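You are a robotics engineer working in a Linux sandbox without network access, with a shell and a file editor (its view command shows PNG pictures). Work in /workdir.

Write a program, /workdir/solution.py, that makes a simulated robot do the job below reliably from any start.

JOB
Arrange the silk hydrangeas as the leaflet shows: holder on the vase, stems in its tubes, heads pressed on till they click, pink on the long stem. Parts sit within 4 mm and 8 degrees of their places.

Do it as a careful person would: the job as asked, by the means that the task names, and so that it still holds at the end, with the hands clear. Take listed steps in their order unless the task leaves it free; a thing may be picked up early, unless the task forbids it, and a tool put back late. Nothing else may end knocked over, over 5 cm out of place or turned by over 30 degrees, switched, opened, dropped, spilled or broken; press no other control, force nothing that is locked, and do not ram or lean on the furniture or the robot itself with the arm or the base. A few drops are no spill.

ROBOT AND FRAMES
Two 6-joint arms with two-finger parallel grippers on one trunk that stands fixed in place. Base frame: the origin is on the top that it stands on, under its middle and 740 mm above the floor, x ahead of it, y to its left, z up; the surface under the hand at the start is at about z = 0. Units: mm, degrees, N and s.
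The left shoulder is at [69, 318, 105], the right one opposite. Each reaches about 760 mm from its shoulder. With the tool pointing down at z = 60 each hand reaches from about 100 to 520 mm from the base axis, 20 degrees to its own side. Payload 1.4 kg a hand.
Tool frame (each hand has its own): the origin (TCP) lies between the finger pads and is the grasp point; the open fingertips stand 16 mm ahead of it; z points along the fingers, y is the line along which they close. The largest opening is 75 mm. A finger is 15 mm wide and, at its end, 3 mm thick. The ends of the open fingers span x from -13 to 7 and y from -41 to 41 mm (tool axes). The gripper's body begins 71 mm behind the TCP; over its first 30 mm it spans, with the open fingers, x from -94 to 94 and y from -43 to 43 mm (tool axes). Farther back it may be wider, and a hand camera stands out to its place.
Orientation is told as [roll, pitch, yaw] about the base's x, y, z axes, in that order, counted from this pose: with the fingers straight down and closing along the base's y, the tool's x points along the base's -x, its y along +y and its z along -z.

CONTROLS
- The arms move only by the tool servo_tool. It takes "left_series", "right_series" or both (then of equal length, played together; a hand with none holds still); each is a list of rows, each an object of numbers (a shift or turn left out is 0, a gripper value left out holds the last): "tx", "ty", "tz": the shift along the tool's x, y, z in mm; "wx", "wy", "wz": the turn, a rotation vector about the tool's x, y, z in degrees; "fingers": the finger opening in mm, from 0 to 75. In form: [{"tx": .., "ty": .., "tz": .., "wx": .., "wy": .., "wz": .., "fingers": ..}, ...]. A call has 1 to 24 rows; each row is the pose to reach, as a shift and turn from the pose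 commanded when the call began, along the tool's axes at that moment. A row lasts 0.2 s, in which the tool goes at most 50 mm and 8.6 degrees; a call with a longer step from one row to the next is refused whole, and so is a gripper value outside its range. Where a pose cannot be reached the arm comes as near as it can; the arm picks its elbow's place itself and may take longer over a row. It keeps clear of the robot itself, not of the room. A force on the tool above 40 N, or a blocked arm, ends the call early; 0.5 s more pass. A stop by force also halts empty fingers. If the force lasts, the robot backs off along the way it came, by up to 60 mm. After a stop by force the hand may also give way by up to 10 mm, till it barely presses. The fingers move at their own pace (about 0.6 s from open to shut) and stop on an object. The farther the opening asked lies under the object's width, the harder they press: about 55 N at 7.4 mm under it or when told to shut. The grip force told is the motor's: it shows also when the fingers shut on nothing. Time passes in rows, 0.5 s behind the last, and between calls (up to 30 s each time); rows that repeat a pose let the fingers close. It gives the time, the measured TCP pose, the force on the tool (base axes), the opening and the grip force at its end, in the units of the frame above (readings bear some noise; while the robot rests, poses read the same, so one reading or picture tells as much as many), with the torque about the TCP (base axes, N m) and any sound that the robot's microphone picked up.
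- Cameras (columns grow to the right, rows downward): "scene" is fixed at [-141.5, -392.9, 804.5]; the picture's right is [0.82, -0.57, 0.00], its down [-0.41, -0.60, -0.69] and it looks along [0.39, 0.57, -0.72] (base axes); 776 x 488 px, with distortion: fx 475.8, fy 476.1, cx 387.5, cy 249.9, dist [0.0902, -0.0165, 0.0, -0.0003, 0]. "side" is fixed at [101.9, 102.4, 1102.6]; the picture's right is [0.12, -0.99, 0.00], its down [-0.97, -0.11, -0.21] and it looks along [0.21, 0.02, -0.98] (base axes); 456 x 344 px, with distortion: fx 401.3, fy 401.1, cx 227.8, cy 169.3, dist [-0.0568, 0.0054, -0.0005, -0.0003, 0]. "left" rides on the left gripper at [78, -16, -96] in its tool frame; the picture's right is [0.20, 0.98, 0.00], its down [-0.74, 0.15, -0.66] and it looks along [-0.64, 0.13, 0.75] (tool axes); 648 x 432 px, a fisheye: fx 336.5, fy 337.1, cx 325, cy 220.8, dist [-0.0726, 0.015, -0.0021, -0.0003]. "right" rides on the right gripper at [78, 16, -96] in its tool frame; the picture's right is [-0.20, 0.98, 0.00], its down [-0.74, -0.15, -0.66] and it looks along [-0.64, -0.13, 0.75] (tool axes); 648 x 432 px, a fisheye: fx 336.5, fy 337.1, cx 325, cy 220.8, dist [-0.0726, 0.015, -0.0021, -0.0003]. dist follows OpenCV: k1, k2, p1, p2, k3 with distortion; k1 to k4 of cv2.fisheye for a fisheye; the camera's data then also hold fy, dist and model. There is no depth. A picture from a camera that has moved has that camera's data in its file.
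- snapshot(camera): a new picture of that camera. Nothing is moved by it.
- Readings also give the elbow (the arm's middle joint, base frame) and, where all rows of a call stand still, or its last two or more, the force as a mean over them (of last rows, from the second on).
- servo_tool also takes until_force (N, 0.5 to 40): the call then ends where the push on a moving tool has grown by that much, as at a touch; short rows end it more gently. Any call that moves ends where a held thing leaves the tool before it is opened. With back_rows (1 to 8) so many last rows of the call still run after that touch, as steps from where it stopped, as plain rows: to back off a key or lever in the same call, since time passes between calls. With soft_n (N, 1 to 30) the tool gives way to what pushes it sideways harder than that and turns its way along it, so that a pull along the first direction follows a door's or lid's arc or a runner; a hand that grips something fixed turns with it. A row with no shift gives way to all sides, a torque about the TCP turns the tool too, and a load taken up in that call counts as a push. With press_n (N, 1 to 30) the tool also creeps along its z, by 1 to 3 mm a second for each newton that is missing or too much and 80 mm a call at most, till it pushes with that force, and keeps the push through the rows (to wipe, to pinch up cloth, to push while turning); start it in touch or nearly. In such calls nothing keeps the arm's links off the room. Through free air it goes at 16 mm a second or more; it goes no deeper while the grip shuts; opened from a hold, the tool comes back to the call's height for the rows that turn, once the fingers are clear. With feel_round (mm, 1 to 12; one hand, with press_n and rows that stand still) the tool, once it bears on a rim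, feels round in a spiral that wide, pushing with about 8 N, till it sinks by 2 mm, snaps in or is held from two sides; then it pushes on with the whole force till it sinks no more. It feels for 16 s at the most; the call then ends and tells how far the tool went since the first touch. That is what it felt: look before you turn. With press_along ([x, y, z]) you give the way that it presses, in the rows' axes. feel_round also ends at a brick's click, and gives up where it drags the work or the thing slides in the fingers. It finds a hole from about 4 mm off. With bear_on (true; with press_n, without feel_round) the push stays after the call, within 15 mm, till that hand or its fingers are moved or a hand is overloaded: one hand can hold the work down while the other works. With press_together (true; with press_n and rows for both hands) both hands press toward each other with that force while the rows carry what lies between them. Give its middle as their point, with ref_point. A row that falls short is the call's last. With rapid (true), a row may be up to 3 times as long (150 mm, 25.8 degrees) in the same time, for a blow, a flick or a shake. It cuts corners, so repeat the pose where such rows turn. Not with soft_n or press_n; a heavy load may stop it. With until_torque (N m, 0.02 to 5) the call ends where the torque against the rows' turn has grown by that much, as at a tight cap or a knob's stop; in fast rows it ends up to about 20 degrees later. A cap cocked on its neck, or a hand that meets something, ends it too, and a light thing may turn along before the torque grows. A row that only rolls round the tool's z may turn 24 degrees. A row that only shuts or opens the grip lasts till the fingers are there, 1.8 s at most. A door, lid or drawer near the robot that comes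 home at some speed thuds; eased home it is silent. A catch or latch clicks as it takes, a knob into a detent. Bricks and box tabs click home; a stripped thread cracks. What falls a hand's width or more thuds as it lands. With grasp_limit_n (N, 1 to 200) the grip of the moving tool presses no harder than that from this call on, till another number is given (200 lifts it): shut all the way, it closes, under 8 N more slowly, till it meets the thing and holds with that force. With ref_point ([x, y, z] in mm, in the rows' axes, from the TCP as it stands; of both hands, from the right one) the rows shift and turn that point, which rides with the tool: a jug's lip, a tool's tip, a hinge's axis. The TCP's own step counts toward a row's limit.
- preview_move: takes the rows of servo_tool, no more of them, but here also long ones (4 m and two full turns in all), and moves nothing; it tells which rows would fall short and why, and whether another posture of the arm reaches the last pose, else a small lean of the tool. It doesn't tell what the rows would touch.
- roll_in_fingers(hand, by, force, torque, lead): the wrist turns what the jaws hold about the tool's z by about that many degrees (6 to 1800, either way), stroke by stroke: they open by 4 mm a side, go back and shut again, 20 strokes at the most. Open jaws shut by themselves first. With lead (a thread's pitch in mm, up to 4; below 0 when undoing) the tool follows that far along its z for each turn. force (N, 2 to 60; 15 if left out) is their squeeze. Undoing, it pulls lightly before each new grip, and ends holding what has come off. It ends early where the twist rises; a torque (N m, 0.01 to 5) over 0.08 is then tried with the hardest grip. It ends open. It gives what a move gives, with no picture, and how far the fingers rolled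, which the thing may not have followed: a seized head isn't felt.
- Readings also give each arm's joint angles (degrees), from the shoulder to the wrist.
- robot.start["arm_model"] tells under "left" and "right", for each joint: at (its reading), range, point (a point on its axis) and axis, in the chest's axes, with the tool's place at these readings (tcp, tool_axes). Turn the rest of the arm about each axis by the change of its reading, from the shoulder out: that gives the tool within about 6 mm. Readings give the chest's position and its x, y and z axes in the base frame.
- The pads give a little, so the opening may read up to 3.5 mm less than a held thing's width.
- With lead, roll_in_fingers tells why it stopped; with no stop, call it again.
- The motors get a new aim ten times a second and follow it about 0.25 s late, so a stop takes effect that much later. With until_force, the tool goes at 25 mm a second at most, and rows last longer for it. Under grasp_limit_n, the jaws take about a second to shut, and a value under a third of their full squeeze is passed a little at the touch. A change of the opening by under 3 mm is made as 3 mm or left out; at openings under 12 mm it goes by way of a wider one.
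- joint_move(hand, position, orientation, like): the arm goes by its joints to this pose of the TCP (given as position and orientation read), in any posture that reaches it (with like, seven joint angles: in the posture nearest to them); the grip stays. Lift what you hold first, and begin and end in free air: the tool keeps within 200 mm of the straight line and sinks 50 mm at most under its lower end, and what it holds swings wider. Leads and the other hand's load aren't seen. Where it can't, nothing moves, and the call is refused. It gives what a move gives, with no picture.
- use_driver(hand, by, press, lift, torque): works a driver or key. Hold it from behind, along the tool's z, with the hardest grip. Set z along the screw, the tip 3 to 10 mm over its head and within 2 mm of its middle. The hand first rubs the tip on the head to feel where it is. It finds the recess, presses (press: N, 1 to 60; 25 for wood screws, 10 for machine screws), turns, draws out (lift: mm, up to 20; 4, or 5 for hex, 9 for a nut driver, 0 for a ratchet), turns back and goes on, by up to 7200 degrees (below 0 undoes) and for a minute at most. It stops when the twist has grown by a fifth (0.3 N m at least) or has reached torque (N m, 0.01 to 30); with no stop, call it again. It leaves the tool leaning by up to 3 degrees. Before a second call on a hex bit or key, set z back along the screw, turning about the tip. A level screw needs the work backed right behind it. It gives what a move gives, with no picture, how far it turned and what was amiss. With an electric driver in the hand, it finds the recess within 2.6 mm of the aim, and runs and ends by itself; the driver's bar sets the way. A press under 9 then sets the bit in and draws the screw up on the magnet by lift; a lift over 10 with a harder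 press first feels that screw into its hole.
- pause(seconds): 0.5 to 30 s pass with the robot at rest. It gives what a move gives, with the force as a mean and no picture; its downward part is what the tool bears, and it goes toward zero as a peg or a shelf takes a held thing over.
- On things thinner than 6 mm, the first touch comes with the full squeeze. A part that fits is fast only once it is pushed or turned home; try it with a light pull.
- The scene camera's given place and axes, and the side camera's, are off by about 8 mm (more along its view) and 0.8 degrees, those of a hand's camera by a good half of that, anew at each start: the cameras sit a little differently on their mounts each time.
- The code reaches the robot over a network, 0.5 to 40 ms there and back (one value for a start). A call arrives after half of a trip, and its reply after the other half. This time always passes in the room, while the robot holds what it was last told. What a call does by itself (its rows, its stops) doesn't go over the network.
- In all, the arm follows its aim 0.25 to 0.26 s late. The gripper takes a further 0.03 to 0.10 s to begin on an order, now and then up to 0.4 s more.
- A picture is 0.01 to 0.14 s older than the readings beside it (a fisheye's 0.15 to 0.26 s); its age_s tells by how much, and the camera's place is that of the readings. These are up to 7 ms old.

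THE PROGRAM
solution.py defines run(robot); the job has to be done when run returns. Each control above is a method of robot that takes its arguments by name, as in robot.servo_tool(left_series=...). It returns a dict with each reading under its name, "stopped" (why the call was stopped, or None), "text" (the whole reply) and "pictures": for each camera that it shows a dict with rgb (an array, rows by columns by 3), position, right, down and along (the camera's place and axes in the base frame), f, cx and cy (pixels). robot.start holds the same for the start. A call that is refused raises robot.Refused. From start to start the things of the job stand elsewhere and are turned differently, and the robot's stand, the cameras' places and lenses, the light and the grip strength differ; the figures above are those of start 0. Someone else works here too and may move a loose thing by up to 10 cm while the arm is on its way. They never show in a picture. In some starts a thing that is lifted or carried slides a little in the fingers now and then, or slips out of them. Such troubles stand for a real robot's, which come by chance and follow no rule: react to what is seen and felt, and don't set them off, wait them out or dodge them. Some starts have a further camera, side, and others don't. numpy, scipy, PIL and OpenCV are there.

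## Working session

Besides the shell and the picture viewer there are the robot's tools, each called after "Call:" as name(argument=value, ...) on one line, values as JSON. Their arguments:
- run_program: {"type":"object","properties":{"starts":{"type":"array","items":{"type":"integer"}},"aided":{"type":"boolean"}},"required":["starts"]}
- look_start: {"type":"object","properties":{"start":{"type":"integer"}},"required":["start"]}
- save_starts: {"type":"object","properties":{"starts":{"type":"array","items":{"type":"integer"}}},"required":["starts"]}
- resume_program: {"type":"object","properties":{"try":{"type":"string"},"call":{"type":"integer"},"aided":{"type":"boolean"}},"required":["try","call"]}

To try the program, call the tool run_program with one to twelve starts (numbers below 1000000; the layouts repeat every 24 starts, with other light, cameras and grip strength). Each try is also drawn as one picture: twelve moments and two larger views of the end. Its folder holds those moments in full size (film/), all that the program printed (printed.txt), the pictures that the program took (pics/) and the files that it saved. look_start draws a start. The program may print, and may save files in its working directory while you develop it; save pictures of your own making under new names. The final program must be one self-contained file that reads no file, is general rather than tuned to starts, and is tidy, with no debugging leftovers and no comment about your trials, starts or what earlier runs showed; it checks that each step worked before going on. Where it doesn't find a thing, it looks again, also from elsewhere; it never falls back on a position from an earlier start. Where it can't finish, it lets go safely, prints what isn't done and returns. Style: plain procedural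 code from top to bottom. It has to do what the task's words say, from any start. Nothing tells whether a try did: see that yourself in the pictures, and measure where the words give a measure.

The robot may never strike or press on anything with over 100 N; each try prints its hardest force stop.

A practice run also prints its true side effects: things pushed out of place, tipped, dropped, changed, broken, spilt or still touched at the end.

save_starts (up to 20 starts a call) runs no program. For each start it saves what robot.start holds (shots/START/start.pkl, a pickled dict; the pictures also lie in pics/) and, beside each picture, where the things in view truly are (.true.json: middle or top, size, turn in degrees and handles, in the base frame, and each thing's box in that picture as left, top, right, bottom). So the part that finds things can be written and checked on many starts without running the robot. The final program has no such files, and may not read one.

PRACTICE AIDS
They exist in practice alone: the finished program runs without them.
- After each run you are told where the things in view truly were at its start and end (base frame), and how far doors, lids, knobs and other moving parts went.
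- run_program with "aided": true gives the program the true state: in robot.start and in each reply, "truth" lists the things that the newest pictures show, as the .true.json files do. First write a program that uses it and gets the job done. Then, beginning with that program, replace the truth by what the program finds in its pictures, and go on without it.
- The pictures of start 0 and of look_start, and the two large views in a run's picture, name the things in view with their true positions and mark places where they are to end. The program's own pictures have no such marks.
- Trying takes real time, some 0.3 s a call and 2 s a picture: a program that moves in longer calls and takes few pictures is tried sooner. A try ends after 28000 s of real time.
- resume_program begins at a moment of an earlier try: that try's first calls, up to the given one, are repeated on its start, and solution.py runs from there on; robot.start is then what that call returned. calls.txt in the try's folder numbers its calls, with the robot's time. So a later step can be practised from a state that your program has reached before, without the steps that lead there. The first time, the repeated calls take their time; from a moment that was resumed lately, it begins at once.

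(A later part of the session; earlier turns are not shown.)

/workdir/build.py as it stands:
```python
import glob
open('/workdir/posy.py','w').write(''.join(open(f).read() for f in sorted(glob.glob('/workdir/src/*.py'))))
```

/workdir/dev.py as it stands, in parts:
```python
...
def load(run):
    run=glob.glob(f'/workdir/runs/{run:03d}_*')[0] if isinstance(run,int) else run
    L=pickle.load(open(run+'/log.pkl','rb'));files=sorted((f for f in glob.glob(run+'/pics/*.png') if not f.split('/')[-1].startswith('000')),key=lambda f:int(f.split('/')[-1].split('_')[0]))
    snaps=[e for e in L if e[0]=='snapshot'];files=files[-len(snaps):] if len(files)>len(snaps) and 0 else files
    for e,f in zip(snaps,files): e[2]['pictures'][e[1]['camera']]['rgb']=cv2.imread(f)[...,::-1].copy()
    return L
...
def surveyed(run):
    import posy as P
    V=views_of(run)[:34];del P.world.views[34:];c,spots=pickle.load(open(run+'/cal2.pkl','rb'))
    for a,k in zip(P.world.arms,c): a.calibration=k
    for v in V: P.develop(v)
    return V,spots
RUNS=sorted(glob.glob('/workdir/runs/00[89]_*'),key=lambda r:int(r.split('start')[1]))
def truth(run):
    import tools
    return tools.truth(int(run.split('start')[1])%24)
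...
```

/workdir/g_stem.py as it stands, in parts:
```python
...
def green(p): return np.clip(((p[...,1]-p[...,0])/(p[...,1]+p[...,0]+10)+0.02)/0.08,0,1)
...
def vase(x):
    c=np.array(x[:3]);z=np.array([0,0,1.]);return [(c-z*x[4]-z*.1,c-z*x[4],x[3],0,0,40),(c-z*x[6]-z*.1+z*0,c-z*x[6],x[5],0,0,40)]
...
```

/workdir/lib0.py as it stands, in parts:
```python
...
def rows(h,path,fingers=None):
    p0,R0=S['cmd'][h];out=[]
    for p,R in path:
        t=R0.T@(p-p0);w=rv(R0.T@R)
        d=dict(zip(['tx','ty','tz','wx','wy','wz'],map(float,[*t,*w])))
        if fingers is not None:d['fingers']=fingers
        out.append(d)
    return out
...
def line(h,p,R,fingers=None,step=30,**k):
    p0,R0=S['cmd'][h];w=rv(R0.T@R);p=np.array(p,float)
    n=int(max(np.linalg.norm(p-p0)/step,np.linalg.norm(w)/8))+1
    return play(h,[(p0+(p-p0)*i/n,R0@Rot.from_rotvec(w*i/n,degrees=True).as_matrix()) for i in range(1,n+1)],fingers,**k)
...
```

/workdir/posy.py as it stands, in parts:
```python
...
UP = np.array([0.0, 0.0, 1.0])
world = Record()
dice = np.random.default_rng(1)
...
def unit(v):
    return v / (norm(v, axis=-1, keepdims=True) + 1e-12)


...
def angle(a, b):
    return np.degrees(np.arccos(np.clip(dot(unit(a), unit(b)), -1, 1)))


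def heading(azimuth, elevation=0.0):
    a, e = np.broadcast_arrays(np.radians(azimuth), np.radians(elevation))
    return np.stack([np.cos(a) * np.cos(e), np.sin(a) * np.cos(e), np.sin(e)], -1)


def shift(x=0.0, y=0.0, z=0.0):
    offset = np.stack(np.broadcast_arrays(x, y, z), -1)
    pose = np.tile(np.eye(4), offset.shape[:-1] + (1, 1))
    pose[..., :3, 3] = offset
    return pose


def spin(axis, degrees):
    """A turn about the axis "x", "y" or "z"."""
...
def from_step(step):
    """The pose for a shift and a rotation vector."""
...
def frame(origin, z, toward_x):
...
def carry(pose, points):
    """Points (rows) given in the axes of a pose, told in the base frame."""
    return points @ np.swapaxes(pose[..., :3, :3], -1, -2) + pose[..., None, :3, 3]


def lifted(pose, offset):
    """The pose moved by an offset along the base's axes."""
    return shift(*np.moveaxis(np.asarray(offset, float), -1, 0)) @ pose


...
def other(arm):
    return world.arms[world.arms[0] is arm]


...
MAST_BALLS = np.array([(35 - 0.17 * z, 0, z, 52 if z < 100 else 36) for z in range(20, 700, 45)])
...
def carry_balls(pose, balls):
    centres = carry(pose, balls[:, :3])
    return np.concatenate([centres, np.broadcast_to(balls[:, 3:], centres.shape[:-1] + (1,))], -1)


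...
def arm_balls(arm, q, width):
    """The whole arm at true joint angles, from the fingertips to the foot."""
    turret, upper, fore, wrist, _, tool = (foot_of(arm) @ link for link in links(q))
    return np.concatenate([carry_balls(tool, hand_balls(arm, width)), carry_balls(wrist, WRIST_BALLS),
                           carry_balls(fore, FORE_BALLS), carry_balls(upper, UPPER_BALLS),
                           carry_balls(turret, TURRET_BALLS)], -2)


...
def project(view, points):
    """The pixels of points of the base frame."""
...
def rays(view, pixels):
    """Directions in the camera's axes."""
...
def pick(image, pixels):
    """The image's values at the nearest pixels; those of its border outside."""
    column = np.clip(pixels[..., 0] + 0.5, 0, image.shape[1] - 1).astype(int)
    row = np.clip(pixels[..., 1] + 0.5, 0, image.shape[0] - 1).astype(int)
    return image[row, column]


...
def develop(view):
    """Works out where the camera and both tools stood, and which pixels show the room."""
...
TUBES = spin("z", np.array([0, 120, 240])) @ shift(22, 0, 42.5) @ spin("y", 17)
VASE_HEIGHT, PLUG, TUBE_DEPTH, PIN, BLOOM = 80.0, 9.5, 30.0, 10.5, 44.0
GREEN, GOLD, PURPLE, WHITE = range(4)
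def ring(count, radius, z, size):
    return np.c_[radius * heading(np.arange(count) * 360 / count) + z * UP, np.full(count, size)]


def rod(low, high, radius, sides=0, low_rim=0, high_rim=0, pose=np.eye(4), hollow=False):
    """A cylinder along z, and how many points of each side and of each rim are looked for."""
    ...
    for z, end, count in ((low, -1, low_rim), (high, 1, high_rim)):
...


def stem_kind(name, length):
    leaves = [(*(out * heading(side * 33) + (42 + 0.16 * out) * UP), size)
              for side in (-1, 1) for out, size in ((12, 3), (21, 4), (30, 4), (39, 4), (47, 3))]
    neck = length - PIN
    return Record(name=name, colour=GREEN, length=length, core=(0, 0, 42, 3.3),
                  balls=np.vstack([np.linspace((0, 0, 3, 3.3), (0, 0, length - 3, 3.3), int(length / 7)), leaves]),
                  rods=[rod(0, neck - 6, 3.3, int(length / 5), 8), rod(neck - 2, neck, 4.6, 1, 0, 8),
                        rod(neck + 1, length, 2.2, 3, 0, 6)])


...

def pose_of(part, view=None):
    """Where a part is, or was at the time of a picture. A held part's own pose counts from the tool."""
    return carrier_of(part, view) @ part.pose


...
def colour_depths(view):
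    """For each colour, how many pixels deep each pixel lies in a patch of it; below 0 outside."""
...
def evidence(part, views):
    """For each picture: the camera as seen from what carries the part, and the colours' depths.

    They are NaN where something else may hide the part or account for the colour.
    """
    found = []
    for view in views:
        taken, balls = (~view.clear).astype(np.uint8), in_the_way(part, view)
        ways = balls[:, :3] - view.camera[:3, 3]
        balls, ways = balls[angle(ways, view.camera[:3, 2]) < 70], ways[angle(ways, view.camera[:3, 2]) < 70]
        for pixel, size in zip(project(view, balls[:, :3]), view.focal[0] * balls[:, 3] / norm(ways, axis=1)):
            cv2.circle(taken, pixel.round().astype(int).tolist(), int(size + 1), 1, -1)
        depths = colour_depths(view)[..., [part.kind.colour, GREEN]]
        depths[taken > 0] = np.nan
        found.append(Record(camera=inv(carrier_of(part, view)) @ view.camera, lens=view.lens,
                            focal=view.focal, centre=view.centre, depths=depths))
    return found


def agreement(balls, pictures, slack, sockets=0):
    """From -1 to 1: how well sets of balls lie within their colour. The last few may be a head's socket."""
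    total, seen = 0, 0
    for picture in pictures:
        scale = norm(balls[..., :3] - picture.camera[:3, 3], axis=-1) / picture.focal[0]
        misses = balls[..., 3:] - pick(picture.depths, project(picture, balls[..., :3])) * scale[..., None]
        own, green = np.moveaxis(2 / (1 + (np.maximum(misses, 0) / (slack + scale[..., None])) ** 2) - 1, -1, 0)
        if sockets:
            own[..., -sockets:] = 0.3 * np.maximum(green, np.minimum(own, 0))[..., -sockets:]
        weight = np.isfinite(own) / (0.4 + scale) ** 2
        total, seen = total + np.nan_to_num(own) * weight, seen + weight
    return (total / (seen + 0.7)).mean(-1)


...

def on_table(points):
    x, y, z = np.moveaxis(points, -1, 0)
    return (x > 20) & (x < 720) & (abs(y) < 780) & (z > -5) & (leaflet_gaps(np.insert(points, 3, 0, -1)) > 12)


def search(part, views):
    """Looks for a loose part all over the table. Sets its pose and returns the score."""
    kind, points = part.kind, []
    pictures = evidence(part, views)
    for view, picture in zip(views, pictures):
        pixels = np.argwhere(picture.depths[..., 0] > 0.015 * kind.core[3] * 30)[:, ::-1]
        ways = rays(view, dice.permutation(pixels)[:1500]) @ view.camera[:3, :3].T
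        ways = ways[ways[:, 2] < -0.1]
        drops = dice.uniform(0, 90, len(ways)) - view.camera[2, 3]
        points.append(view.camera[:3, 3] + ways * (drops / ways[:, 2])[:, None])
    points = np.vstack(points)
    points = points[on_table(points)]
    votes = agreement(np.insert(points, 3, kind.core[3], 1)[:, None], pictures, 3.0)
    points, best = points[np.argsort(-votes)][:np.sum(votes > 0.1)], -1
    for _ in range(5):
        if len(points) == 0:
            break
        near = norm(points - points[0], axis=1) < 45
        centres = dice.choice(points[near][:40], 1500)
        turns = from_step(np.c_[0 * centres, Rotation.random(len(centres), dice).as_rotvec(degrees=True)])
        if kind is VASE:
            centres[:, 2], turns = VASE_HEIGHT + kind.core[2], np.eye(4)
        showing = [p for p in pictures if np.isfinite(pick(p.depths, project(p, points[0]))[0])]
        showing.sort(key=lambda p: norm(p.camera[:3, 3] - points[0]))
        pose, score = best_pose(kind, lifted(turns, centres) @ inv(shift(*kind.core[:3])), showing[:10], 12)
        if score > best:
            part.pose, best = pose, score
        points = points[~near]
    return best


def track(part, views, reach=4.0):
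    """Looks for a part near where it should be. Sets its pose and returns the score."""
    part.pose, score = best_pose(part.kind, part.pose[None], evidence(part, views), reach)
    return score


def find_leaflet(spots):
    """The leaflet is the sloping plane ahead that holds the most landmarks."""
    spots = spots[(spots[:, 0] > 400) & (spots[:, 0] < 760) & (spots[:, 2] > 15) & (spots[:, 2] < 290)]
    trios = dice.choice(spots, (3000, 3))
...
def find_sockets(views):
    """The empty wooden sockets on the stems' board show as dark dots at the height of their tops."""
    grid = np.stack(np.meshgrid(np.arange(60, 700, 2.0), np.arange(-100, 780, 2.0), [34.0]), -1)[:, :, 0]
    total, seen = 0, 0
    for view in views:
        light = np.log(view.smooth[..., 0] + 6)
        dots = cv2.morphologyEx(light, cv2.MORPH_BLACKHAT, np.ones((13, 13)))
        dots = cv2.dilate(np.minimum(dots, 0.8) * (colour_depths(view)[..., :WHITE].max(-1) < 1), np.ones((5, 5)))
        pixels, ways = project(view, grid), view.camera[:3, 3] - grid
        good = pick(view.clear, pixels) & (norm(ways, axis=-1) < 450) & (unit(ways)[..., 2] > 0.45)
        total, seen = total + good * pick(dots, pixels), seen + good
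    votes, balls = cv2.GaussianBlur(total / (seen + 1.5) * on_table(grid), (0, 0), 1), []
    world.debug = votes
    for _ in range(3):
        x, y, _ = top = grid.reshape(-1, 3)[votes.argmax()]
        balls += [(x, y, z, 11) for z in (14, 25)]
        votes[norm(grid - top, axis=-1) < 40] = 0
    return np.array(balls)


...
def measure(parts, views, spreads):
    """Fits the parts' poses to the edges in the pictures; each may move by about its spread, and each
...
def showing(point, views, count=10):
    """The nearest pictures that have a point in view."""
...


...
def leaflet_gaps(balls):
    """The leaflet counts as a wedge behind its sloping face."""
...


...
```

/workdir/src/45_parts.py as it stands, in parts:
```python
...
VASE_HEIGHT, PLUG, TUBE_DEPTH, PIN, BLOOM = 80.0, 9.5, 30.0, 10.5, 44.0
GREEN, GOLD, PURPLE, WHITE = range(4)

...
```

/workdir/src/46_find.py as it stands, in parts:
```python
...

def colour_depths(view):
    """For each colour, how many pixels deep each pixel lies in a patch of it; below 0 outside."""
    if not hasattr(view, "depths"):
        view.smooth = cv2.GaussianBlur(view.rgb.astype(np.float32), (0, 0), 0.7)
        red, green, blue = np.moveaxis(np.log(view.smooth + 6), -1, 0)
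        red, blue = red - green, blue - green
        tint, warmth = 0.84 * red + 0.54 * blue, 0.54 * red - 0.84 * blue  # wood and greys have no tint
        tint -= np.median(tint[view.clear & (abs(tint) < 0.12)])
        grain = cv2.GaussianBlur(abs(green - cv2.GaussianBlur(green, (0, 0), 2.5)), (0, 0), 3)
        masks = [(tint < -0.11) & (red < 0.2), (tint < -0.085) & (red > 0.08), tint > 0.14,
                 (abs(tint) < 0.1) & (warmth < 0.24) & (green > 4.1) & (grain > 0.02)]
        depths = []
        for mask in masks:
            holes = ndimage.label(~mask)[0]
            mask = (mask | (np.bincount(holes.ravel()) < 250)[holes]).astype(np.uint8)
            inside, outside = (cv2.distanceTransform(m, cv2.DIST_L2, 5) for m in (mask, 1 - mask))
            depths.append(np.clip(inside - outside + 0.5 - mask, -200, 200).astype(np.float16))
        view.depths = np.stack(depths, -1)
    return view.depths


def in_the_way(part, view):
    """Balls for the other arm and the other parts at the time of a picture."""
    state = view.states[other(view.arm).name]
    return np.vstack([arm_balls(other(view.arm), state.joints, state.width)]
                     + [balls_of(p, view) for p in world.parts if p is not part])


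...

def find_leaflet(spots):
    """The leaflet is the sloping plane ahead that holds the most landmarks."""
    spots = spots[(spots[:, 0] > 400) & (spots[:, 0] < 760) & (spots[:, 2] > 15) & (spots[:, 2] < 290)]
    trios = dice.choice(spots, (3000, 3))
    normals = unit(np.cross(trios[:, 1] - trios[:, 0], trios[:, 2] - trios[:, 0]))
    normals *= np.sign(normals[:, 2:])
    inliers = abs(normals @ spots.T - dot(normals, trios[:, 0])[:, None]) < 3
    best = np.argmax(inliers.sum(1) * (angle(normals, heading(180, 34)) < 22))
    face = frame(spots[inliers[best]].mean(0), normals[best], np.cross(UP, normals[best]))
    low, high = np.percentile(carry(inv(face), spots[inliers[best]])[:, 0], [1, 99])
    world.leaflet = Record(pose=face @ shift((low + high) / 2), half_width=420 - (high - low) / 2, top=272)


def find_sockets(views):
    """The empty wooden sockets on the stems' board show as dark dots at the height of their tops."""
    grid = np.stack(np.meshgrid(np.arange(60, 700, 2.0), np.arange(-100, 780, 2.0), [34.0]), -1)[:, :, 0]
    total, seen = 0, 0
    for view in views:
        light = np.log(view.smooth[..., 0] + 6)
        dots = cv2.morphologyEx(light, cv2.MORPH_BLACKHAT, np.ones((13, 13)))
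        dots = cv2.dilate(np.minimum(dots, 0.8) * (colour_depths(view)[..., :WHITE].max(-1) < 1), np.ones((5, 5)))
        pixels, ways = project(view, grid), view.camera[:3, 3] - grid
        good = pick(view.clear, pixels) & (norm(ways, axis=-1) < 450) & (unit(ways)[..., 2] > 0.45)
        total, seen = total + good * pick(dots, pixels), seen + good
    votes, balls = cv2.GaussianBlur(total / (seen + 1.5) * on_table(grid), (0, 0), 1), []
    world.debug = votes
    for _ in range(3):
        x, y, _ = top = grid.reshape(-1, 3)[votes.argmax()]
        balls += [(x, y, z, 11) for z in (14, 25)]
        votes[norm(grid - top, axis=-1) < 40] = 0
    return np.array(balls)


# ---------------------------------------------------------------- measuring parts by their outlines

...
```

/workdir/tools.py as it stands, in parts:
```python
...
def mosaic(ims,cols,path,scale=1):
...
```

View /workdir/tmp/a.png

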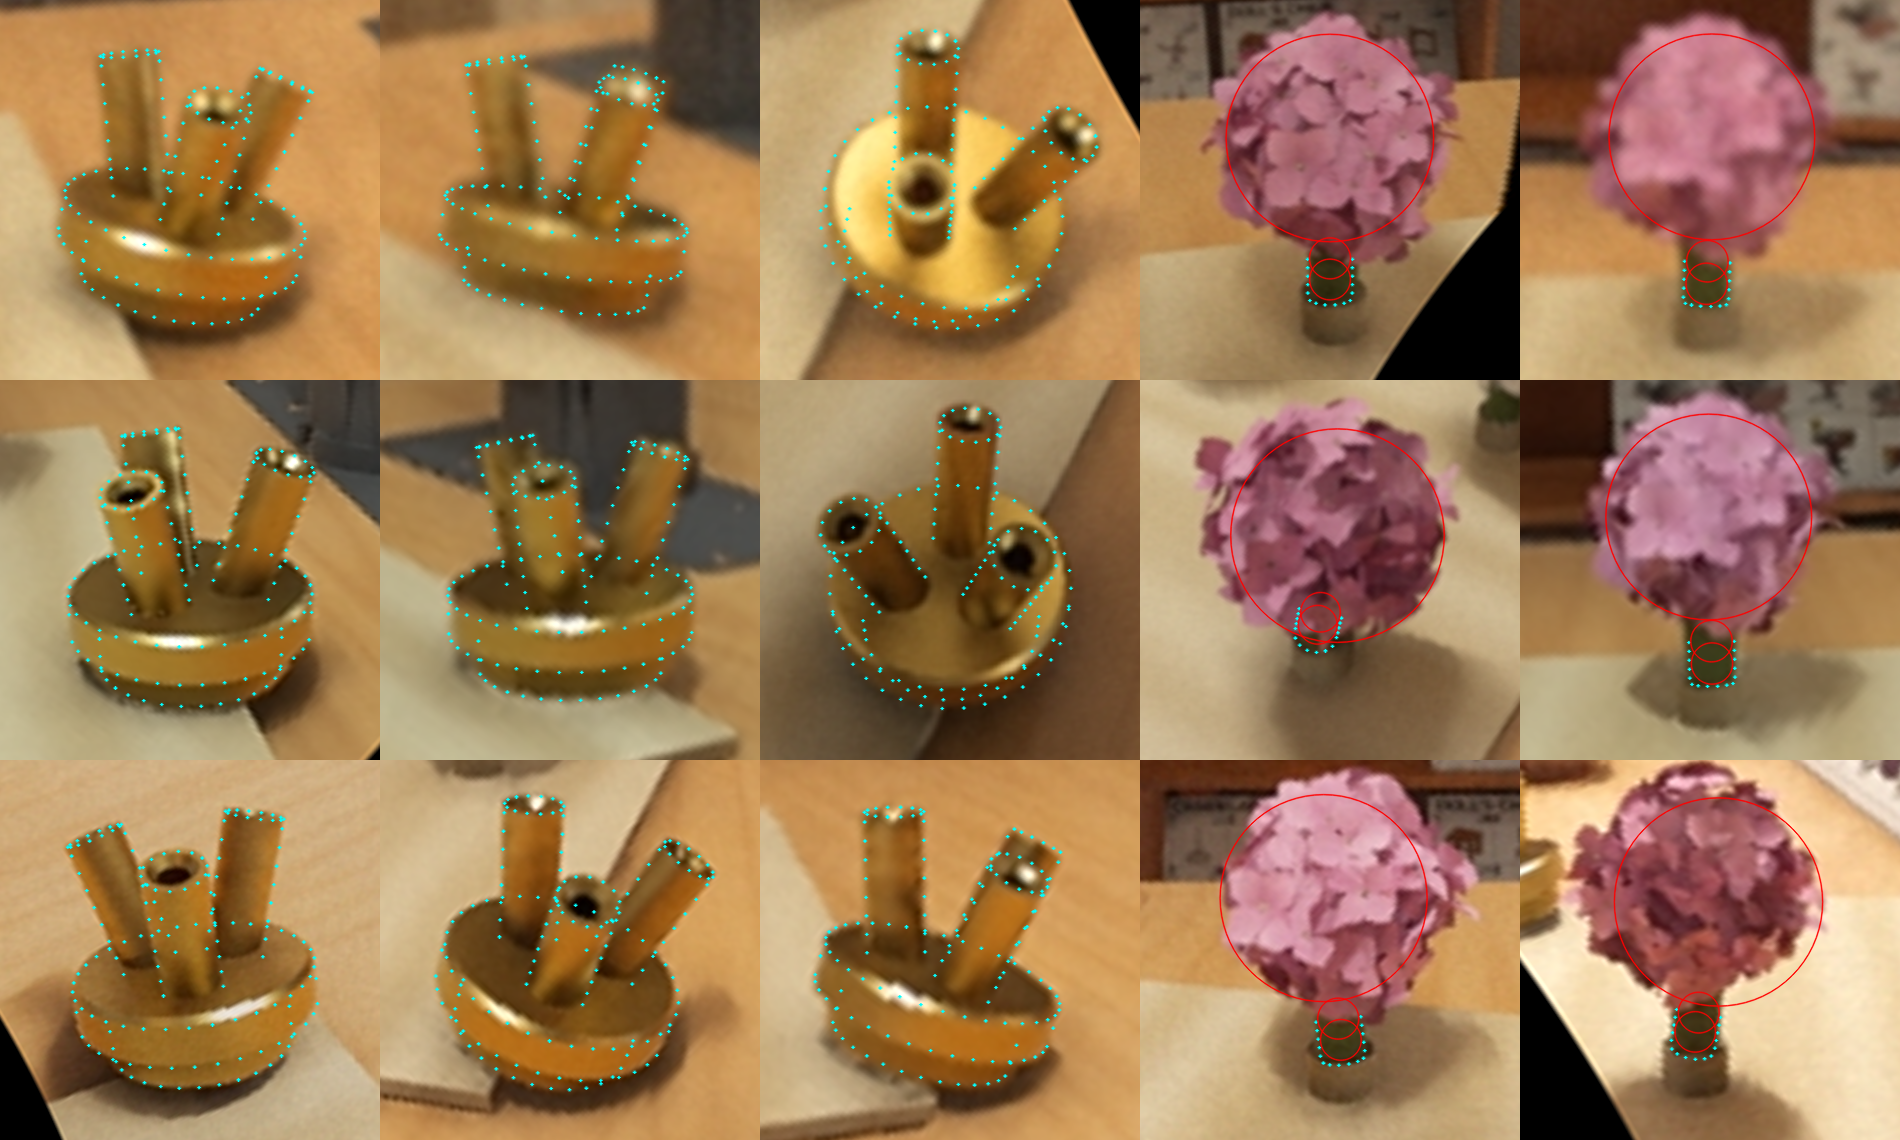

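```bash
cd /workdir && python - <<'E'
import re
s=open('src/45_parts.py').read()
a=s.index('def stem_kind');b=s.index('def pose_of')
s=s[:a]+'''def new_kind(name, colour, balls, rods, core, bulk, lean=0.0, green=0):
    """It leans so when it lies on the table, and is nowhere thicker than bulk. Its last balls may be green."""
    colours = np.array([colour] * (len(balls) - green) + [GREEN] * green)
    return Record(name=name, colour=colour, colours=colours, balls=balls, rods=rods, core=np.array(core, float),
                  bulk=bulk, lean=lean)


def stem_kind(name, length):
    leaf = [(12, 0), (20, -9), (20, 9), (29, -11), (29, 0), (29, 11), (38, -6), (38, 6), (47, 0)]
    leaves = [(*(out * heading(side) + across * heading(side + 90) + (41.5 + 0.2 * out) * UP), 2)
              for side in (-33, 33) for out, across in leaf]
    neck = length - PIN
    balls = np.vstack([np.linspace((0, 0, 2.5, 3.3), (0, 0, length - 2.5, 3.3), int(length / 7)), leaves])
    rods = [rod(0, neck - 6, 3.3, int(length / 5), 8), rod(neck - 2, neck, 4.6, 1, 0, 8),
            rod(neck + 1, length, 2.2, 3, 0, 6)]
    return new_kind(name, GREEN, balls, rods, (0, 0, 44, 3.3), 24, lean=50)


def head_kind(name, colour):
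    petals = np.c_[26 * heading(137.5 * np.arange(24), np.degrees(np.arcsin(np.linspace(-0.8, 0.97, 24)))), [3] * 24]
    balls = np.vstack([(0, 0, BLOOM, 27), petals + [0, 0, BLOOM, 0], [(0, 0, z, 5.5) for z in (4, 8, 12)]])
    return new_kind(name, colour, balls, [rod(0, 12, 6, 5, 14)], (0, 0, BLOOM, 22), 33, green=3)


VASE = new_kind("vase", PURPLE, np.vstack([ring(12, 27, -4, 4), ring(8, 26, -40, 28)]),
                [rod(-4, 0, 30.8, 0, 0, 40), rod(-1, 0, 24, 0, 0, 40, hollow=True)], (0, 0, -36, 40), 60)
HOLDER = new_kind("holder", GOLD, np.vstack([ring(9, 23.5, 5, 5.5), ring(6, 13, 0.3, 9.5), *carry_balls(
                      TUBES, np.array([(0, 0, z, 6.9) for z in (-5, -14, -23)]))]),
                  [rod(0, 9.6, 29, 1, 36, 36), rod(-PLUG, 0, 22, 2, 30)]
                  + [rod(-36, 0, 6.9, 8, 0, 14, tube) for tube in TUBES], (0, 0, 8, 12), 33)
LONG_STEM, SHORT_STEM = stem_kind("long stem", 136), stem_kind("short stem", 99)
PINK_HEAD, WHITE_HEAD = head_kind("pink head", PURPLE), head_kind("white head", WHITE)


'''+s[b:]
open('src/45_parts.py','w').write(s)
s=open('src/46_find.py').read()
s=s.replace("depths = colour_depths(view)[..., [part.kind.colour, GREEN]]","depths = colour_depths(view).copy()")
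a=s.index('def agreement');b=s.index('def on_table')
s=s[:a]+'''def agreement(kind, balls, colours, pictures, slack):
    """How well sets of balls lie within their colours: near 1 if all do, below 0 if many do not."""
    total, seen = 0, 0
    for picture in pictures:
        scale = norm(balls[..., :3] - picture.camera[:3, 3], axis=-1) / picture.focal[0]
        depths = pick(picture.depths, project(picture, balls[..., :3]))
        depth = depths[..., np.arange(len(colours)), colours] * scale
        miss = np.maximum(balls[..., 3] - depth, depth - kind.bulk).clip(0) / (slack + scale)
        covered = (colours != kind.colour) & (depths[..., kind.colour] > 0)
        weight = (np.isfinite(depth) & ~covered) / (0.4 + scale) ** 2
        total, seen = total + np.nan_to_num(2 / (1 + miss ** 2) - 1) * weight, seen + weight
    scores = total / (seen + 0.5)
    return np.minimum(scores, 4 * scores).mean(-1)


def best_pose(kind, poses, pictures, reach):
    """Breeds poses for a kind, in steps that shrink from reach. Returns the best and its score."""
    core = shift(*kind.core[:3])
    freedom = np.array([1, 1, 0.1, 0, 0, 0] if kind is VASE else [1, 1, 1, 2, 2, 3])
    for size in np.geomspace(reach, 0.3, 16):
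        scores = agreement(kind, carry_balls(poses, kind.balls), kind.colours, pictures, 0.7 + size)
        order = np.argsort(-scores)[:16]
        best, score = poses[order[0]], scores[order[0]]
        steps = dice.standard_t(3, (12, len(order), 6)) * (dice.random((12, len(order), 6)) < 0.5)
        steps *= freedom * size * np.linspace(0, 1, 12)[:, None, None]
        poses = (poses[order] @ core @ from_step(steps) @ inv(core)).reshape(-1, 4, 4)
    return best, score


'''+s[b:]
a=s.index('def search');b=s.index('def track')
s=s[:a]+'''def search(part, views):
    """Looks for a loose part all over the table. Sets its pose and returns the score."""
    kind, points = part.kind, []
    pictures, core = evidence(part, views), shift(*kind.core[:3])
    for picture in pictures:
        pixels = np.argwhere(picture.depths[..., kind.colour] > 0.4 * kind.core[3])[:, ::-1]
        ways = rays(picture, dice.permutation(pixels)[:1500]) @ picture.camera[:3, :3].T
        ways = ways[ways[:, 2] < -0.1]
        drops = dice.uniform(0, 90, len(ways)) - picture.camera[2, 3]
        points.append(picture.camera[:3, 3] + ways * (drops / ways[:, 2])[:, None])
    points = np.vstack(points)
    points = points[on_table(points)]
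    votes = agreement(kind, np.insert(points, 3, kind.core[3], 1)[:, None], kind.colours[:1], pictures, 3.0)
    points, best = points[np.argsort(-votes)][:np.sum(votes > 0.2)], -9
    for _ in range(5):
        if len(points) == 0:
            break
        near = norm(points - points[0], axis=1) < 55
        nearest = [p for p in pictures if np.isfinite(pick(p.depths, project(p, points[0]))[0])]
        nearest = sorted(nearest, key=lambda p: norm(p.camera[:3, 3] - points[0]))[:8]
        centres = dice.choice(points[near][:60], 700)
        resting = lifted(spin("z", dice.uniform(0, 360, 700)) @ spin("y", kind.lean), centres) @ inv(core)
        if kind is VASE:
            resting[:, 2, 3] = VASE_HEIGHT
        found = [best_pose(kind, resting, nearest, 8)]
        if kind is not VASE and found[0][1] < 0.7:
            anyhow = frame(centres, dice.normal(size=(700, 3)), dice.normal(size=(700, 3))) @ inv(core)
            pose, score = best_pose(kind, anyhow, nearest, 12)
            turned = best_pose(kind, (pose @ core @ spin("x", 180) @ inv(core))[None], nearest, 5)
            found += [(pose, score - 0.03), (turned[0], turned[1] - 0.03)]
        for pose, score in found:
            if score > best:
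                part.pose, best = pose, score
        points = points[~near]
        if best > 0.7:
            break
    return best


'''+s[b:]
s=s.replace('''        dots = cv2.dilate(np.minimum(dots, 0.8) * (colour_depths(view)[..., :WHITE].max(-1) < 1), np.ones((5, 5)))
''','''        wood = cv2.blur(light - np.log(view.smooth[..., 2] + 6), (9, 9)) > 0.27
        dots = cv2.dilate(np.minimum(dots, 0.8) * wood * (colour_depths(view)[..., :WHITE].max(-1) < 2), np.ones((5, 5)))
''')
open('src/46_find.py','w').write(s)
E
cat > t8.py <<'E'
import os;os.environ['OMP_NUM_THREADS']='1';os.environ['OPENBLAS_NUM_THREADS']='1'
import dev,tools,sys,pickle,time
from posy import *
cv2.setNumThreads(1)
for i in map(int,sys.argv[1:]):
  run=dev.RUNS[i];V,spots=dev.surveyed(run);T=dev.truth(run);t0=time.time()
  find_leaflet(spots);L=world.leaflet;rows=[]
  for kind in (VASE,PINK_HEAD,HOLDER,WHITE_HEAD,WHITE_HEAD,LONG_STEM,SHORT_STEM,SHORT_STEM):
    p=Record(kind=kind,arm=None,pose=None);t=time.time();s=search(p,V)
    if p.pose is None: print(kind.name,'NONE');continue
    world.parts.append(p);W=showing(carry(p.pose,np.array([kind.core[:3]]))[0],V);p.fit=0
    if 'head' not in kind.name: measure([p],W,[3])
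    c={'vase':(0,0,-40),'holder':(0,0,17.5),'head':(0,0,35.5)}.get(kind.name.split()[-1]) or (19.5,0,68 if kind is LONG_STEM else 49.5)
    c=carry(p.pose,np.array([c]))[0];tt=min((t for t in T if kind.name.split()[-1] in t['name']),key=lambda t:norm(c-t['centre']))
    rows.append((p,s,c,tt,time.time()-t))
  A=np.array([r[2] for r in rows]);B=np.array([r[3]['centre'] for r in rows]);ok=norm(A-B,axis=1)<35
  R=Rotation.align_vectors((A-A[ok].mean(0))[ok]*[1,1,0],(B-B[ok].mean(0))[ok]*[1,1,0])[0];E=A-A[ok].mean(0)*[1,1,0]-R.apply(B-B[ok].mean(0)*[1,1,0])
  print(run[-8:],' | '.join('%s%s %.2f/%.2f %.0f,%.0f %.0f/%d'%(p.kind.name[:2],'!' if 'stem' in p.kind.name and tt['name'][0]!=p.kind.name[0] else '',s,p.fit,norm(e[:2]),e[2],angle(p.pose[:3,2],UP),tt['tilt']) for (p,s,c,tt,t),e in zip(rows,E)),'%.0fs'%(time.time()-t0))
  S=find_sockets(V);pickle.dump((world.debug,S),open(f'tmp/s{i}.pkl','wb'))
  pickle.dump([p.pose for p in world.parts],open(run+'/parts.pkl','wb'))
E
python build.py; (python t8.py 0 1 2 3 4 5 > tmp/c1.txt & python t8.py 6 7 8 9 10 > tmp/c2.txt; wait) ; cat tmp/c1.txt tmp/c2.txt
python -c "
import pickle,tools,numpy as np,cv2
ims=[]
for i in range(11):
  v,S=pickle.load(open(f'tmp/s{i}.pkl','rb'));im=np.repeat(np.clip(v*500,0,255).astype(np.uint8)[...,None],3,2).copy()
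  for x,y,*_ in S[::2]: cv2.circle(im,(int((x-60)/2),int((y+100)/2)),10,(255,0,0))
  ims.append(im)
tools.mosaic(ims,6,'tmp/a.png')"
```

```text
8_start0 va 0.60/0.81 0,-4 2/0 | pi 0.67/0.00 1,-5 4/0 | ho 0.60/0.69 0,1 10/11 | wh 0.44/0.00 602,-14 18/0 | wh 0.42/0.00 453,-22 13/0 | lo 0.80/0.78 1,-2 49/50 | sh 0.80/0.77 1,0 56/57 | sh 0.81/0.73 1,-1 50/51 15s
8_start1 va 0.60/0.60 2,-4 1/0 | pi 0.71/0.00 1,0 5/0 | ho 0.54/0.74 1,-0 1/0 | wh 0.71/0.00 1,-3 6/0 | wh 0.61/0.00 294,-41 47/0 | lo! 0.22/0.35 11,11 49/50 | sh 0.64/0.67 4,-1 48/50 | sh 0.48/0.79 4,1 49/50 16s
9_start2 va 0.45/0.84 2,-4 1/0 | pi 0.68/0.00 7,6 108/0 | ho 0.61/0.77 2,-4 1/0 | wh 0.54/0.00 400,-2 7/0 | wh 0.42/0.00 483,26 35/0 | lo 0.83/0.85 1,-3 49/50 | sh 0.75/0.80 1,-1 56/57 | sh 0.65/0.79 1,-2 46/47 11s
9_start3 va 0.65/0.84 0,-3 1/0 | pi 0.69/0.00 0,-5 5/0 | ho 0.65/0.68 1,-2 11/12 | wh 0.62/0.00 1,-6 5/0 | wh 0.38/0.00 407,-76 113/0 | lo 0.69/0.77 0,-1 49/50 | sh 0.65/0.79 1,-1 49/50 | sh 0.61/0.79 0,-1 57/57 17s
8_start4 va 0.35/0.78 1,-7 1/0 | pi 0.71/0.00 1,-5 11/0 | ho 0.47/0.71 1,-2 10/11 | wh 0.70/0.00 1,-9 6/0 | wh 0.63/0.00 904,113 127/0 | lo 0.69/0.82 1,-9 49/50 | sh 0.78/0.79 1,-6 48/50 | sh 0.64/0.81 1,-4 49/50 12s
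9_start5 va 0.44/0.71 3,-4 1/0 | pi 0.72/0.00 2,-3 5/0 | ho 0.53/0.75 1,-1 15/16 | wh 0.70/0.00 5,13 144/0 | wh 0.51/0.00 351,-32 87/0 | lo! 0.60/0.66 13,10 56/57 | sh 0.70/0.81 5,-0 48/50 | sh 0.54/0.86 3,0 56/57 15s
9_start6 va 0.53/0.84 0,-4 1/0 | pi 0.75/0.00 1,-3 8/0 | ho 0.67/0.75 0,-1 1/0 | wh 0.51/0.00 1,-4 15/0 | wh 0.40/0.00 424,17 24/0 | lo 0.73/0.83 1,-7 57/57 | sh 0.76/0.80 1,-4 49/50 | sh 0.71/0.85 1,-5 50/50 11s
9_start7 va 0.53/0.85 1,-4 1/0 | pi 0.70/0.00 3,8 142/0 | ho 0.49/0.70 2,-5 17/18 | wh 0.36/0.00 524,34 17/0 | wh 0.40/0.00 557,-41 20/0 | lo 0.57/0.83 2,-0 117/117 | sh 0.78/0.80 1,-2 69/70 | sh 0.57/0.66 2,-4 71/70 14s
9_start8 va 0.61/0.82 4,-4 1/0 | pi 0.69/0.00 7,9 162/0 | ho 0.57/0.74 5,-2 11/11 | wh 0.45/0.00 387,-21 16/0 | wh 0.38/0.00 422,-7 14/0 | lo! 0.61/0.63 15,1 89/89 | sh 0.64/0.76 6,0 91/90 | sh! 0.57/0.72 10,-14 50/50 15s
_start10 va 0.54/0.85 1,-6 1/0 | pi 0.71/0.00 1,-4 4/0 | ho 0.67/0.73 0,-4 1/0 | wh 0.66/0.00 2,11 156/0 | wh 0.56/0.00 1,-7 5/0 | lo 0.41/0.90 1,-11 50/50 | sh 0.61/0.79 1,-7 49/50 | sh 0.56/0.85 1,-6 50/50 16s
_start11 va 0.54/0.80 2,-6 1/0 | pi 0.74/0.00 3,-6 8/0 | ho 0.31/0.66 2,-5 10/11 | wh 0.60/0.00 5,10 133/0 | wh 0.52/0.00 455,37 11/0 | lo 0.77/0.77 3,-5 49/50 | sh 0.72/0.75 3,-4 44/45 | sh! 0.53/0.42 8,-19 54/50 11s
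```

View /workdir/tmp/a.png

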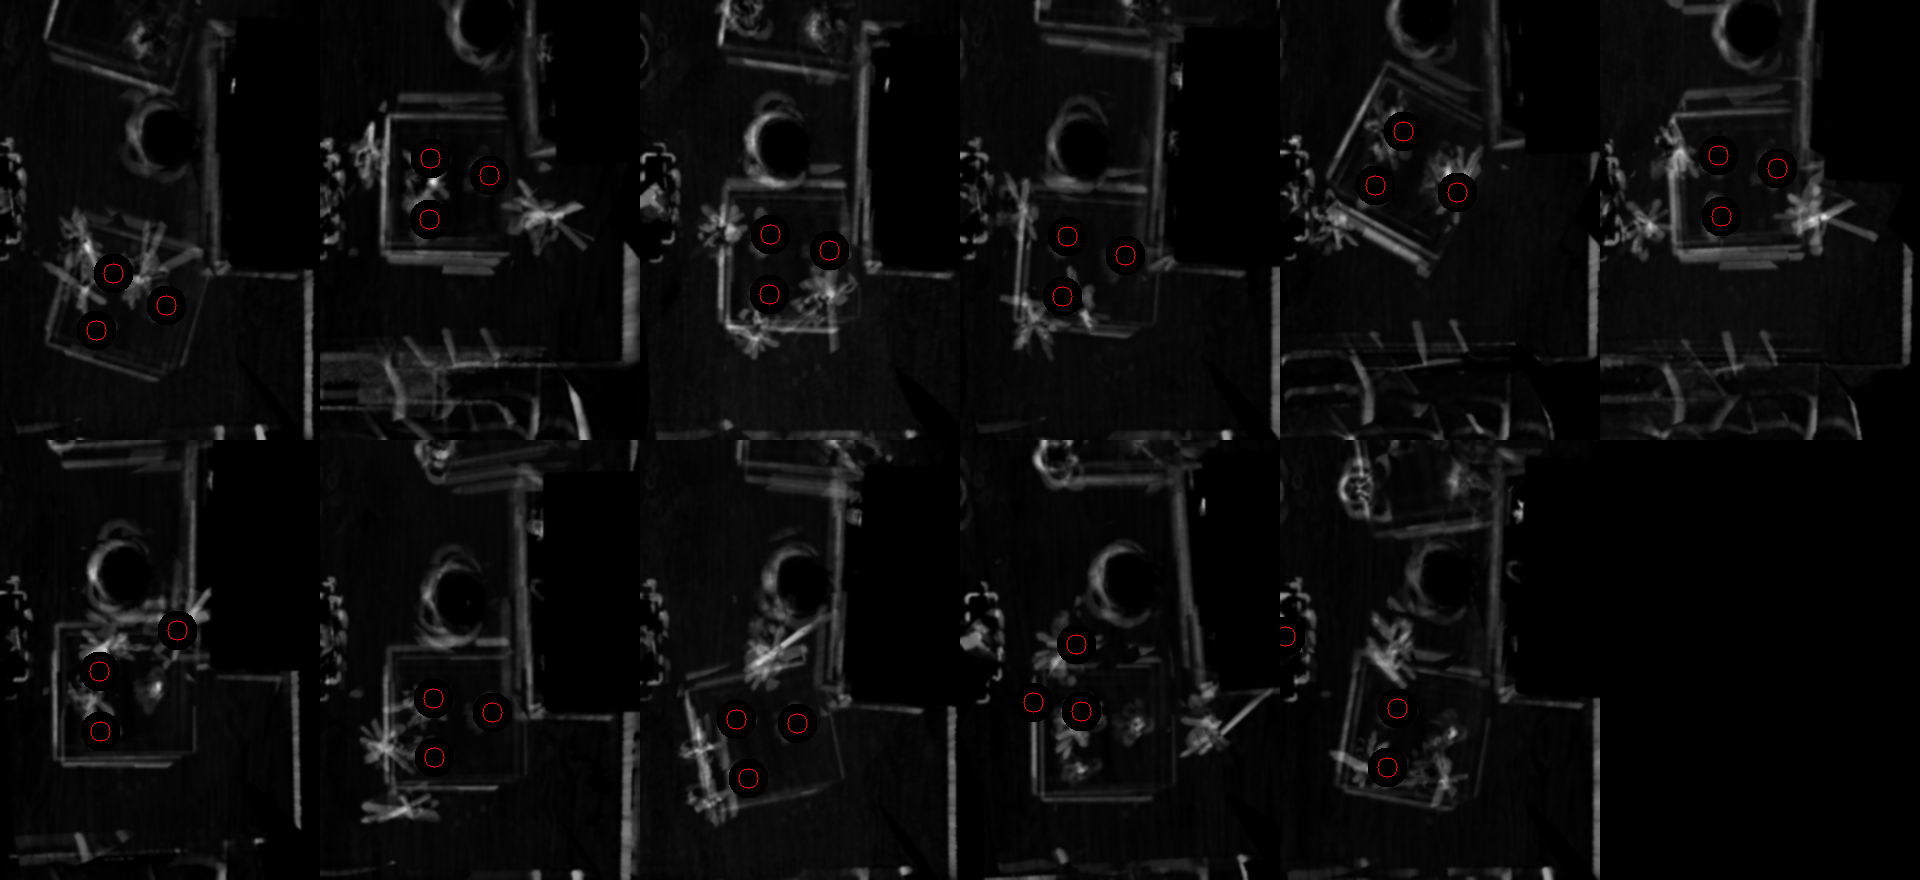

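```bash
cd /workdir && python - <<'E'
s=open('src/45_parts.py').read()
s=s.replace("GREEN, GOLD, PURPLE, WHITE = range(4)","GREEN, GOLD, PURPLE, WHITE, WOOD = range(5)")
s=s.replace('''def pose_of''','''def is_head(kind):
    return kind is PINK_HEAD or kind is WHITE_HEAD


def core_of(part):
    return carry(pose_of(part), part.kind.core[None, :3])[0]


def pose_of''')
open('src/45_parts.py','w').write(s)
s=open('src/46_find.py').read()
s=s.replace("(green > 4.1) & (grain > 0.02)]","(green > 4.1) & (grain > 0.02), (abs(tint) < 0.12) & (warmth > 0.19)]")
s=s.replace("[1, 1, 0.1, 0, 0, 0] if kind is VASE","[1, 1, 0.3, 0, 0, 0] if kind is VASE")
s=s.replace('''    return np.vstack([arm_balls(other(view.arm), state.joints, state.width)]
''','''    return np.vstack([arm_balls(other(view.arm), state.joints, state.width), MAST_BALLS]
''')
a=s.index('def on_table');b=s.index('def search')
s=s[:a]+'''def on_table(points, inset=0):
    inside = pick(world.table, (points[..., :2] - MAP[0, 0, :2]) / 2) > inset
    return inside & (leaflet_gaps(np.insert(points, 3, 0, -1)) > 10 + inset)


'''+s[b:]
s=s.replace('''        for pose, score in found:
''','''        for pose, score in found:
            centre = (pose @ core)[:3, 3]
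            if is_head(kind) and centre[2] > 48:  # only on its peg is a head so high
                pose = shift(*centre) @ inv(core)
''')
a=s.index('def find_sockets');b=s.index('# ---------------------------------------------------------------- measuring')
s=s[:a]+'''def map_table(views):
    """Notes how far each cell lies inside the table's edge, and where the stems' empty sockets stand.

    The sockets are wood on wood, but the holes in their tops show as dark dots.
    """
    lines = [np.ones((1, 15)), np.ones((15, 1)), np.eye(11), np.eye(11)[::-1]]
    tops, covered, darkness, seen = np.array([MAP + z * UP for z in (30, 34, 38)]), 0, 0, 0
    for view in views:
        depths, ways = colour_depths(view), view.camera[:3, 3] - MAP
        pixels, warm = project(view, MAP), np.delete(depths, WHITE, 2).max(2) > 0
        covered += (pick(warm, pixels) - 0.4) * pick(view.clear, pixels) * unit(ways)[..., 2] ** 2
        light = np.log(view.smooth[..., 0] + 6)
        dots = np.min([cv2.morphologyEx(light, cv2.MORPH_BLACKHAT, line.astype(np.uint8)) for line in lines], 0)
        dots *= cv2.blur(np.float32(depths[..., WOOD] > 0), (15, 15)) > 0.6
        pixels = project(view, tops)
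        good = pick(view.clear, pixels) & (norm(ways, axis=-1) < 480) & (unit(ways)[..., 2] > 0.45)
        darkness, seen = darkness + good * pick(cv2.dilate(dots.clip(0, 0.6), np.ones((5, 5))), pixels), seen + good
    patches = ndimage.label(ndimage.binary_opening(covered > 0, iterations=4))[0]
    table = ndimage.binary_fill_holes(patches == 1 + np.bincount(patches.ravel())[1:].argmax())
    world.table = 2 * ndimage.distance_transform_edt(table)
    votes = ndimage.gaussian_filter(darkness / (seen + 1.5), (0, 1, 1)).max(0) * on_table(MAP)
    world.debug = votes.copy()
    for _ in range(3):
        x, y, _ = place = MAP.reshape(-1, 3)[votes.argmax()]
        world.sockets = np.vstack([world.sockets, (x, y, 14, 11), (x, y, 25, 11)])
        votes[norm(MAP - place, axis=-1) < 40] = 0


'''+s[b:]
s=s.replace('''def colour_depths''','''MAP = np.stack(np.meshgrid(np.arange(0, 740, 2.0), np.arange(-760, 800, 2.0), [0.0]), -1)[:, :, 0]


def colour_depths''',1)
s=s.replace('''def find_leaflet''','''def level(vase):
    """Raises both arms' feet so that the table, on which the vase stands, lies at z = 0."""
    for arm in world.arms:
        arm.home = lifted(arm.home, (VASE_HEIGHT - vase.pose[2, 3]) * UP)
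    for view in world.views:
        develop(view)
    vase.pose[2, 3] = VASE_HEIGHT


def find_leaflet''')
open('src/46_find.py','w').write(s)
s=open('t8.py').read()
s=s.replace("L=world.leaflet;rows=[]","rows=[];t=time.time();map_table(V);pickle.dump((world.debug,world.sockets,world.table),open(f'tmp/s{i}.pkl','wb'));print('map %.1f'%(time.time()-t),end=' ')")
s=s.replace("  S=find_sockets(V);pickle.dump((world.debug,S),open(f'tmp/s{i}.pkl','wb'))\n","")
s=s.replace("(VASE,PINK_HEAD,HOLDER,WHITE_HEAD,WHITE_HEAD,LONG_STEM,","(VASE,PINK_HEAD,HOLDER,WHITE_HEAD,WHITE_HEAD,SHORT_STEM,")
open('t8.py','w').write(s)
E
cat > t9.py <<'E'
import pickle,tools,numpy as np,cv2
ims=[]
for i in range(11):
  v,S,t=pickle.load(open(f'tmp/s{i}.pkl','rb'));im=np.repeat(np.clip(v*700,0,255).astype(np.uint8)[...,None],3,2).copy();im[...,2]|=(t>0).astype(np.uint8)*96
  for x,y,*_ in S[::2]: cv2.circle(im,(int((x)/2),int((y+760)/2)),10,(255,0,0))
  ims.append(im)
tools.mosaic(ims,6,'tmp/a.png',.8)
E
python build.py; (python t8.py 0 1 2 3 4 5 > tmp/c1.txt & python t8.py 6 7 8 9 10 > tmp/c2.txt; wait) ; cat tmp/c1.txt tmp/c2.txt; python t9.py
```

```text
map 11.9 8_start0 va 0.68/0.60 2,-7 1/0 | pi 0.67/0.00 2,-5 0/0 | ho 0.60/0.71 2,1 10/11 | wh 0.67/0.00 2,-5 0/0 | wh 0.64/0.00 1,-4 0/0 | sh! 0.83/0.71 11,-13 50/50 | sh 0.80/0.76 2,0 56/57 | sh 0.80/0.73 3,-1 51/51 20s
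map 10.8 8_start1 va 0.69/0.31 6,-12 3/0 | pi 0.71/0.00 2,-0 0/0 | ho 0.55/0.75 1,-0 1/0 | wh 0.71/0.00 1,-2 0/0 | wh 0.59/0.00 2,-6 0/0 | sh 0.76/0.67 1,-1 48/50 | sh 0.48/0.79 1,1 49/50 | sh 0.46/0.67 2,-0 48/50 20s
map 12.2 9_start2 va 0.55/0.84 1,-4 1/0 | pi 0.68/0.00 1,-6 0/0 | ho 0.61/0.77 1,-4 1/0 | wh 0.65/0.00 5,-5 0/0 | wh 0.58/0.00 1,-4 0/0 | sh! 0.85/0.74 10,-14 49/50 | sh 0.75/0.80 2,-1 56/57 | sh 0.65/0.80 3,-1 46/47 22s
map 7.7 9_start3 va 0.66/0.78 2,-3 1/0 | pi 0.71/0.00 1,-3 0/0 | ho 0.65/0.69 2,-2 11/12 | wh 0.65/0.00 0,-3 0/0 | wh 0.47/0.00 2,-7 0/0 | sh! 0.70/0.72 9,-11 49/50 | sh 0.65/0.78 3,-1 49/50 | sh 0.61/0.79 3,-1 57/57 18s
map 8.0 8_start4 va 0.35/0.78 2,-8 1/0 | pi 0.70/0.00 2,-5 0/0 | ho 0.47/0.72 2,-2 11/11 | wh 0.70/0.00 3,-7 0/0 | wh 0.64/0.00 921,78 0/0 | sh! 0.71/0.71 11,-19 49/50 | sh 0.78/0.79 1,-6 48/50 | sh 0.64/0.80 1,-3 49/50 15s
map 7.0 9_start5 va 0.70/0.31 9,-18 3/0 | pi 0.76/0.00 1,-1 0/0 | ho 0.53/0.76 2,-1 15/16 | wh 0.70/0.00 1,-3 0/0 | wh 0.51/0.00 3,-6 0/0 | sh 0.78/0.86 1,-0 56/57 | sh 0.69/0.80 1,-0 48/50 | sh 0.54/0.81 2,-1 56/57 16s
map 11.8 9_start6 va 0.63/0.70 1,-5 1/0 | pi 0.75/0.00 3,-1 0/0 | ho 0.67/0.75 2,-1 1/0 | wh 0.52/0.00 2,-6 0/0 | wh 0.51/0.00 3,-3 0/0 | sh! 0.77/0.72 11,-16 56/57 | sh 0.72/0.85 1,-5 51/50 | sh 0.75/0.79 3,-3 49/50 19s
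map 10.2 9_start7 va 0.53/0.52 4,-7 1/0 | pi 0.70/0.00 1,-7 0/0 | ho 0.50/0.71 3,-5 17/18 | wh 0.51/0.00 1,-7 0/0 | wh 0.43/0.00 4,-9 0/0 | sh 0.77/0.80 4,-2 69/70 | sh! 0.64/0.72 11,8 117/117 | sh 0.50/0.81 4,-1 47/47 23s
map 11.3 9_start8 va 0.63/0.35 1,-10 1/0 | pi 0.69/0.00 1,-8 0/0 | ho 0.57/0.74 1,-2 11/11 | wh 0.45/0.00 383,-20 16/0 | wh 0.46/0.00 8,-9 0/0 | sh 0.70/0.79 2,0 89/89 | sh 0.68/0.75 2,-0 91/90 | sh! 0.59/0.72 12,-14 49/50 22s
map 7.7 _start10 va 0.65/0.70 1,-9 1/0 | pi 0.70/0.00 1,-6 0/0 | ho 0.68/0.73 1,-4 1/0 | wh 0.66/0.00 1,-4 0/0 | wh 0.57/0.00 1,-7 0/0 | sh 0.62/0.79 2,-7 49/50 | sh 0.56/0.85 1,-6 50/50 | sh 0.43/0.78 1,-7 49/50 19s
map 7.3 _start11 va 0.65/0.63 3,-9 1/0 | pi 0.72/0.00 3,-7 0/0 | ho 0.34/0.71 1,-4 10/11 | wh 0.61/0.00 1,-6 0/0 | wh 0.54/0.00 0,-5 0/0 | sh! 0.79/0.71 9,-15 49/50 | sh 0.39/0.42 2,-4 83/45 | sh 0.59/0.72 6,-5 45/45 16s
```

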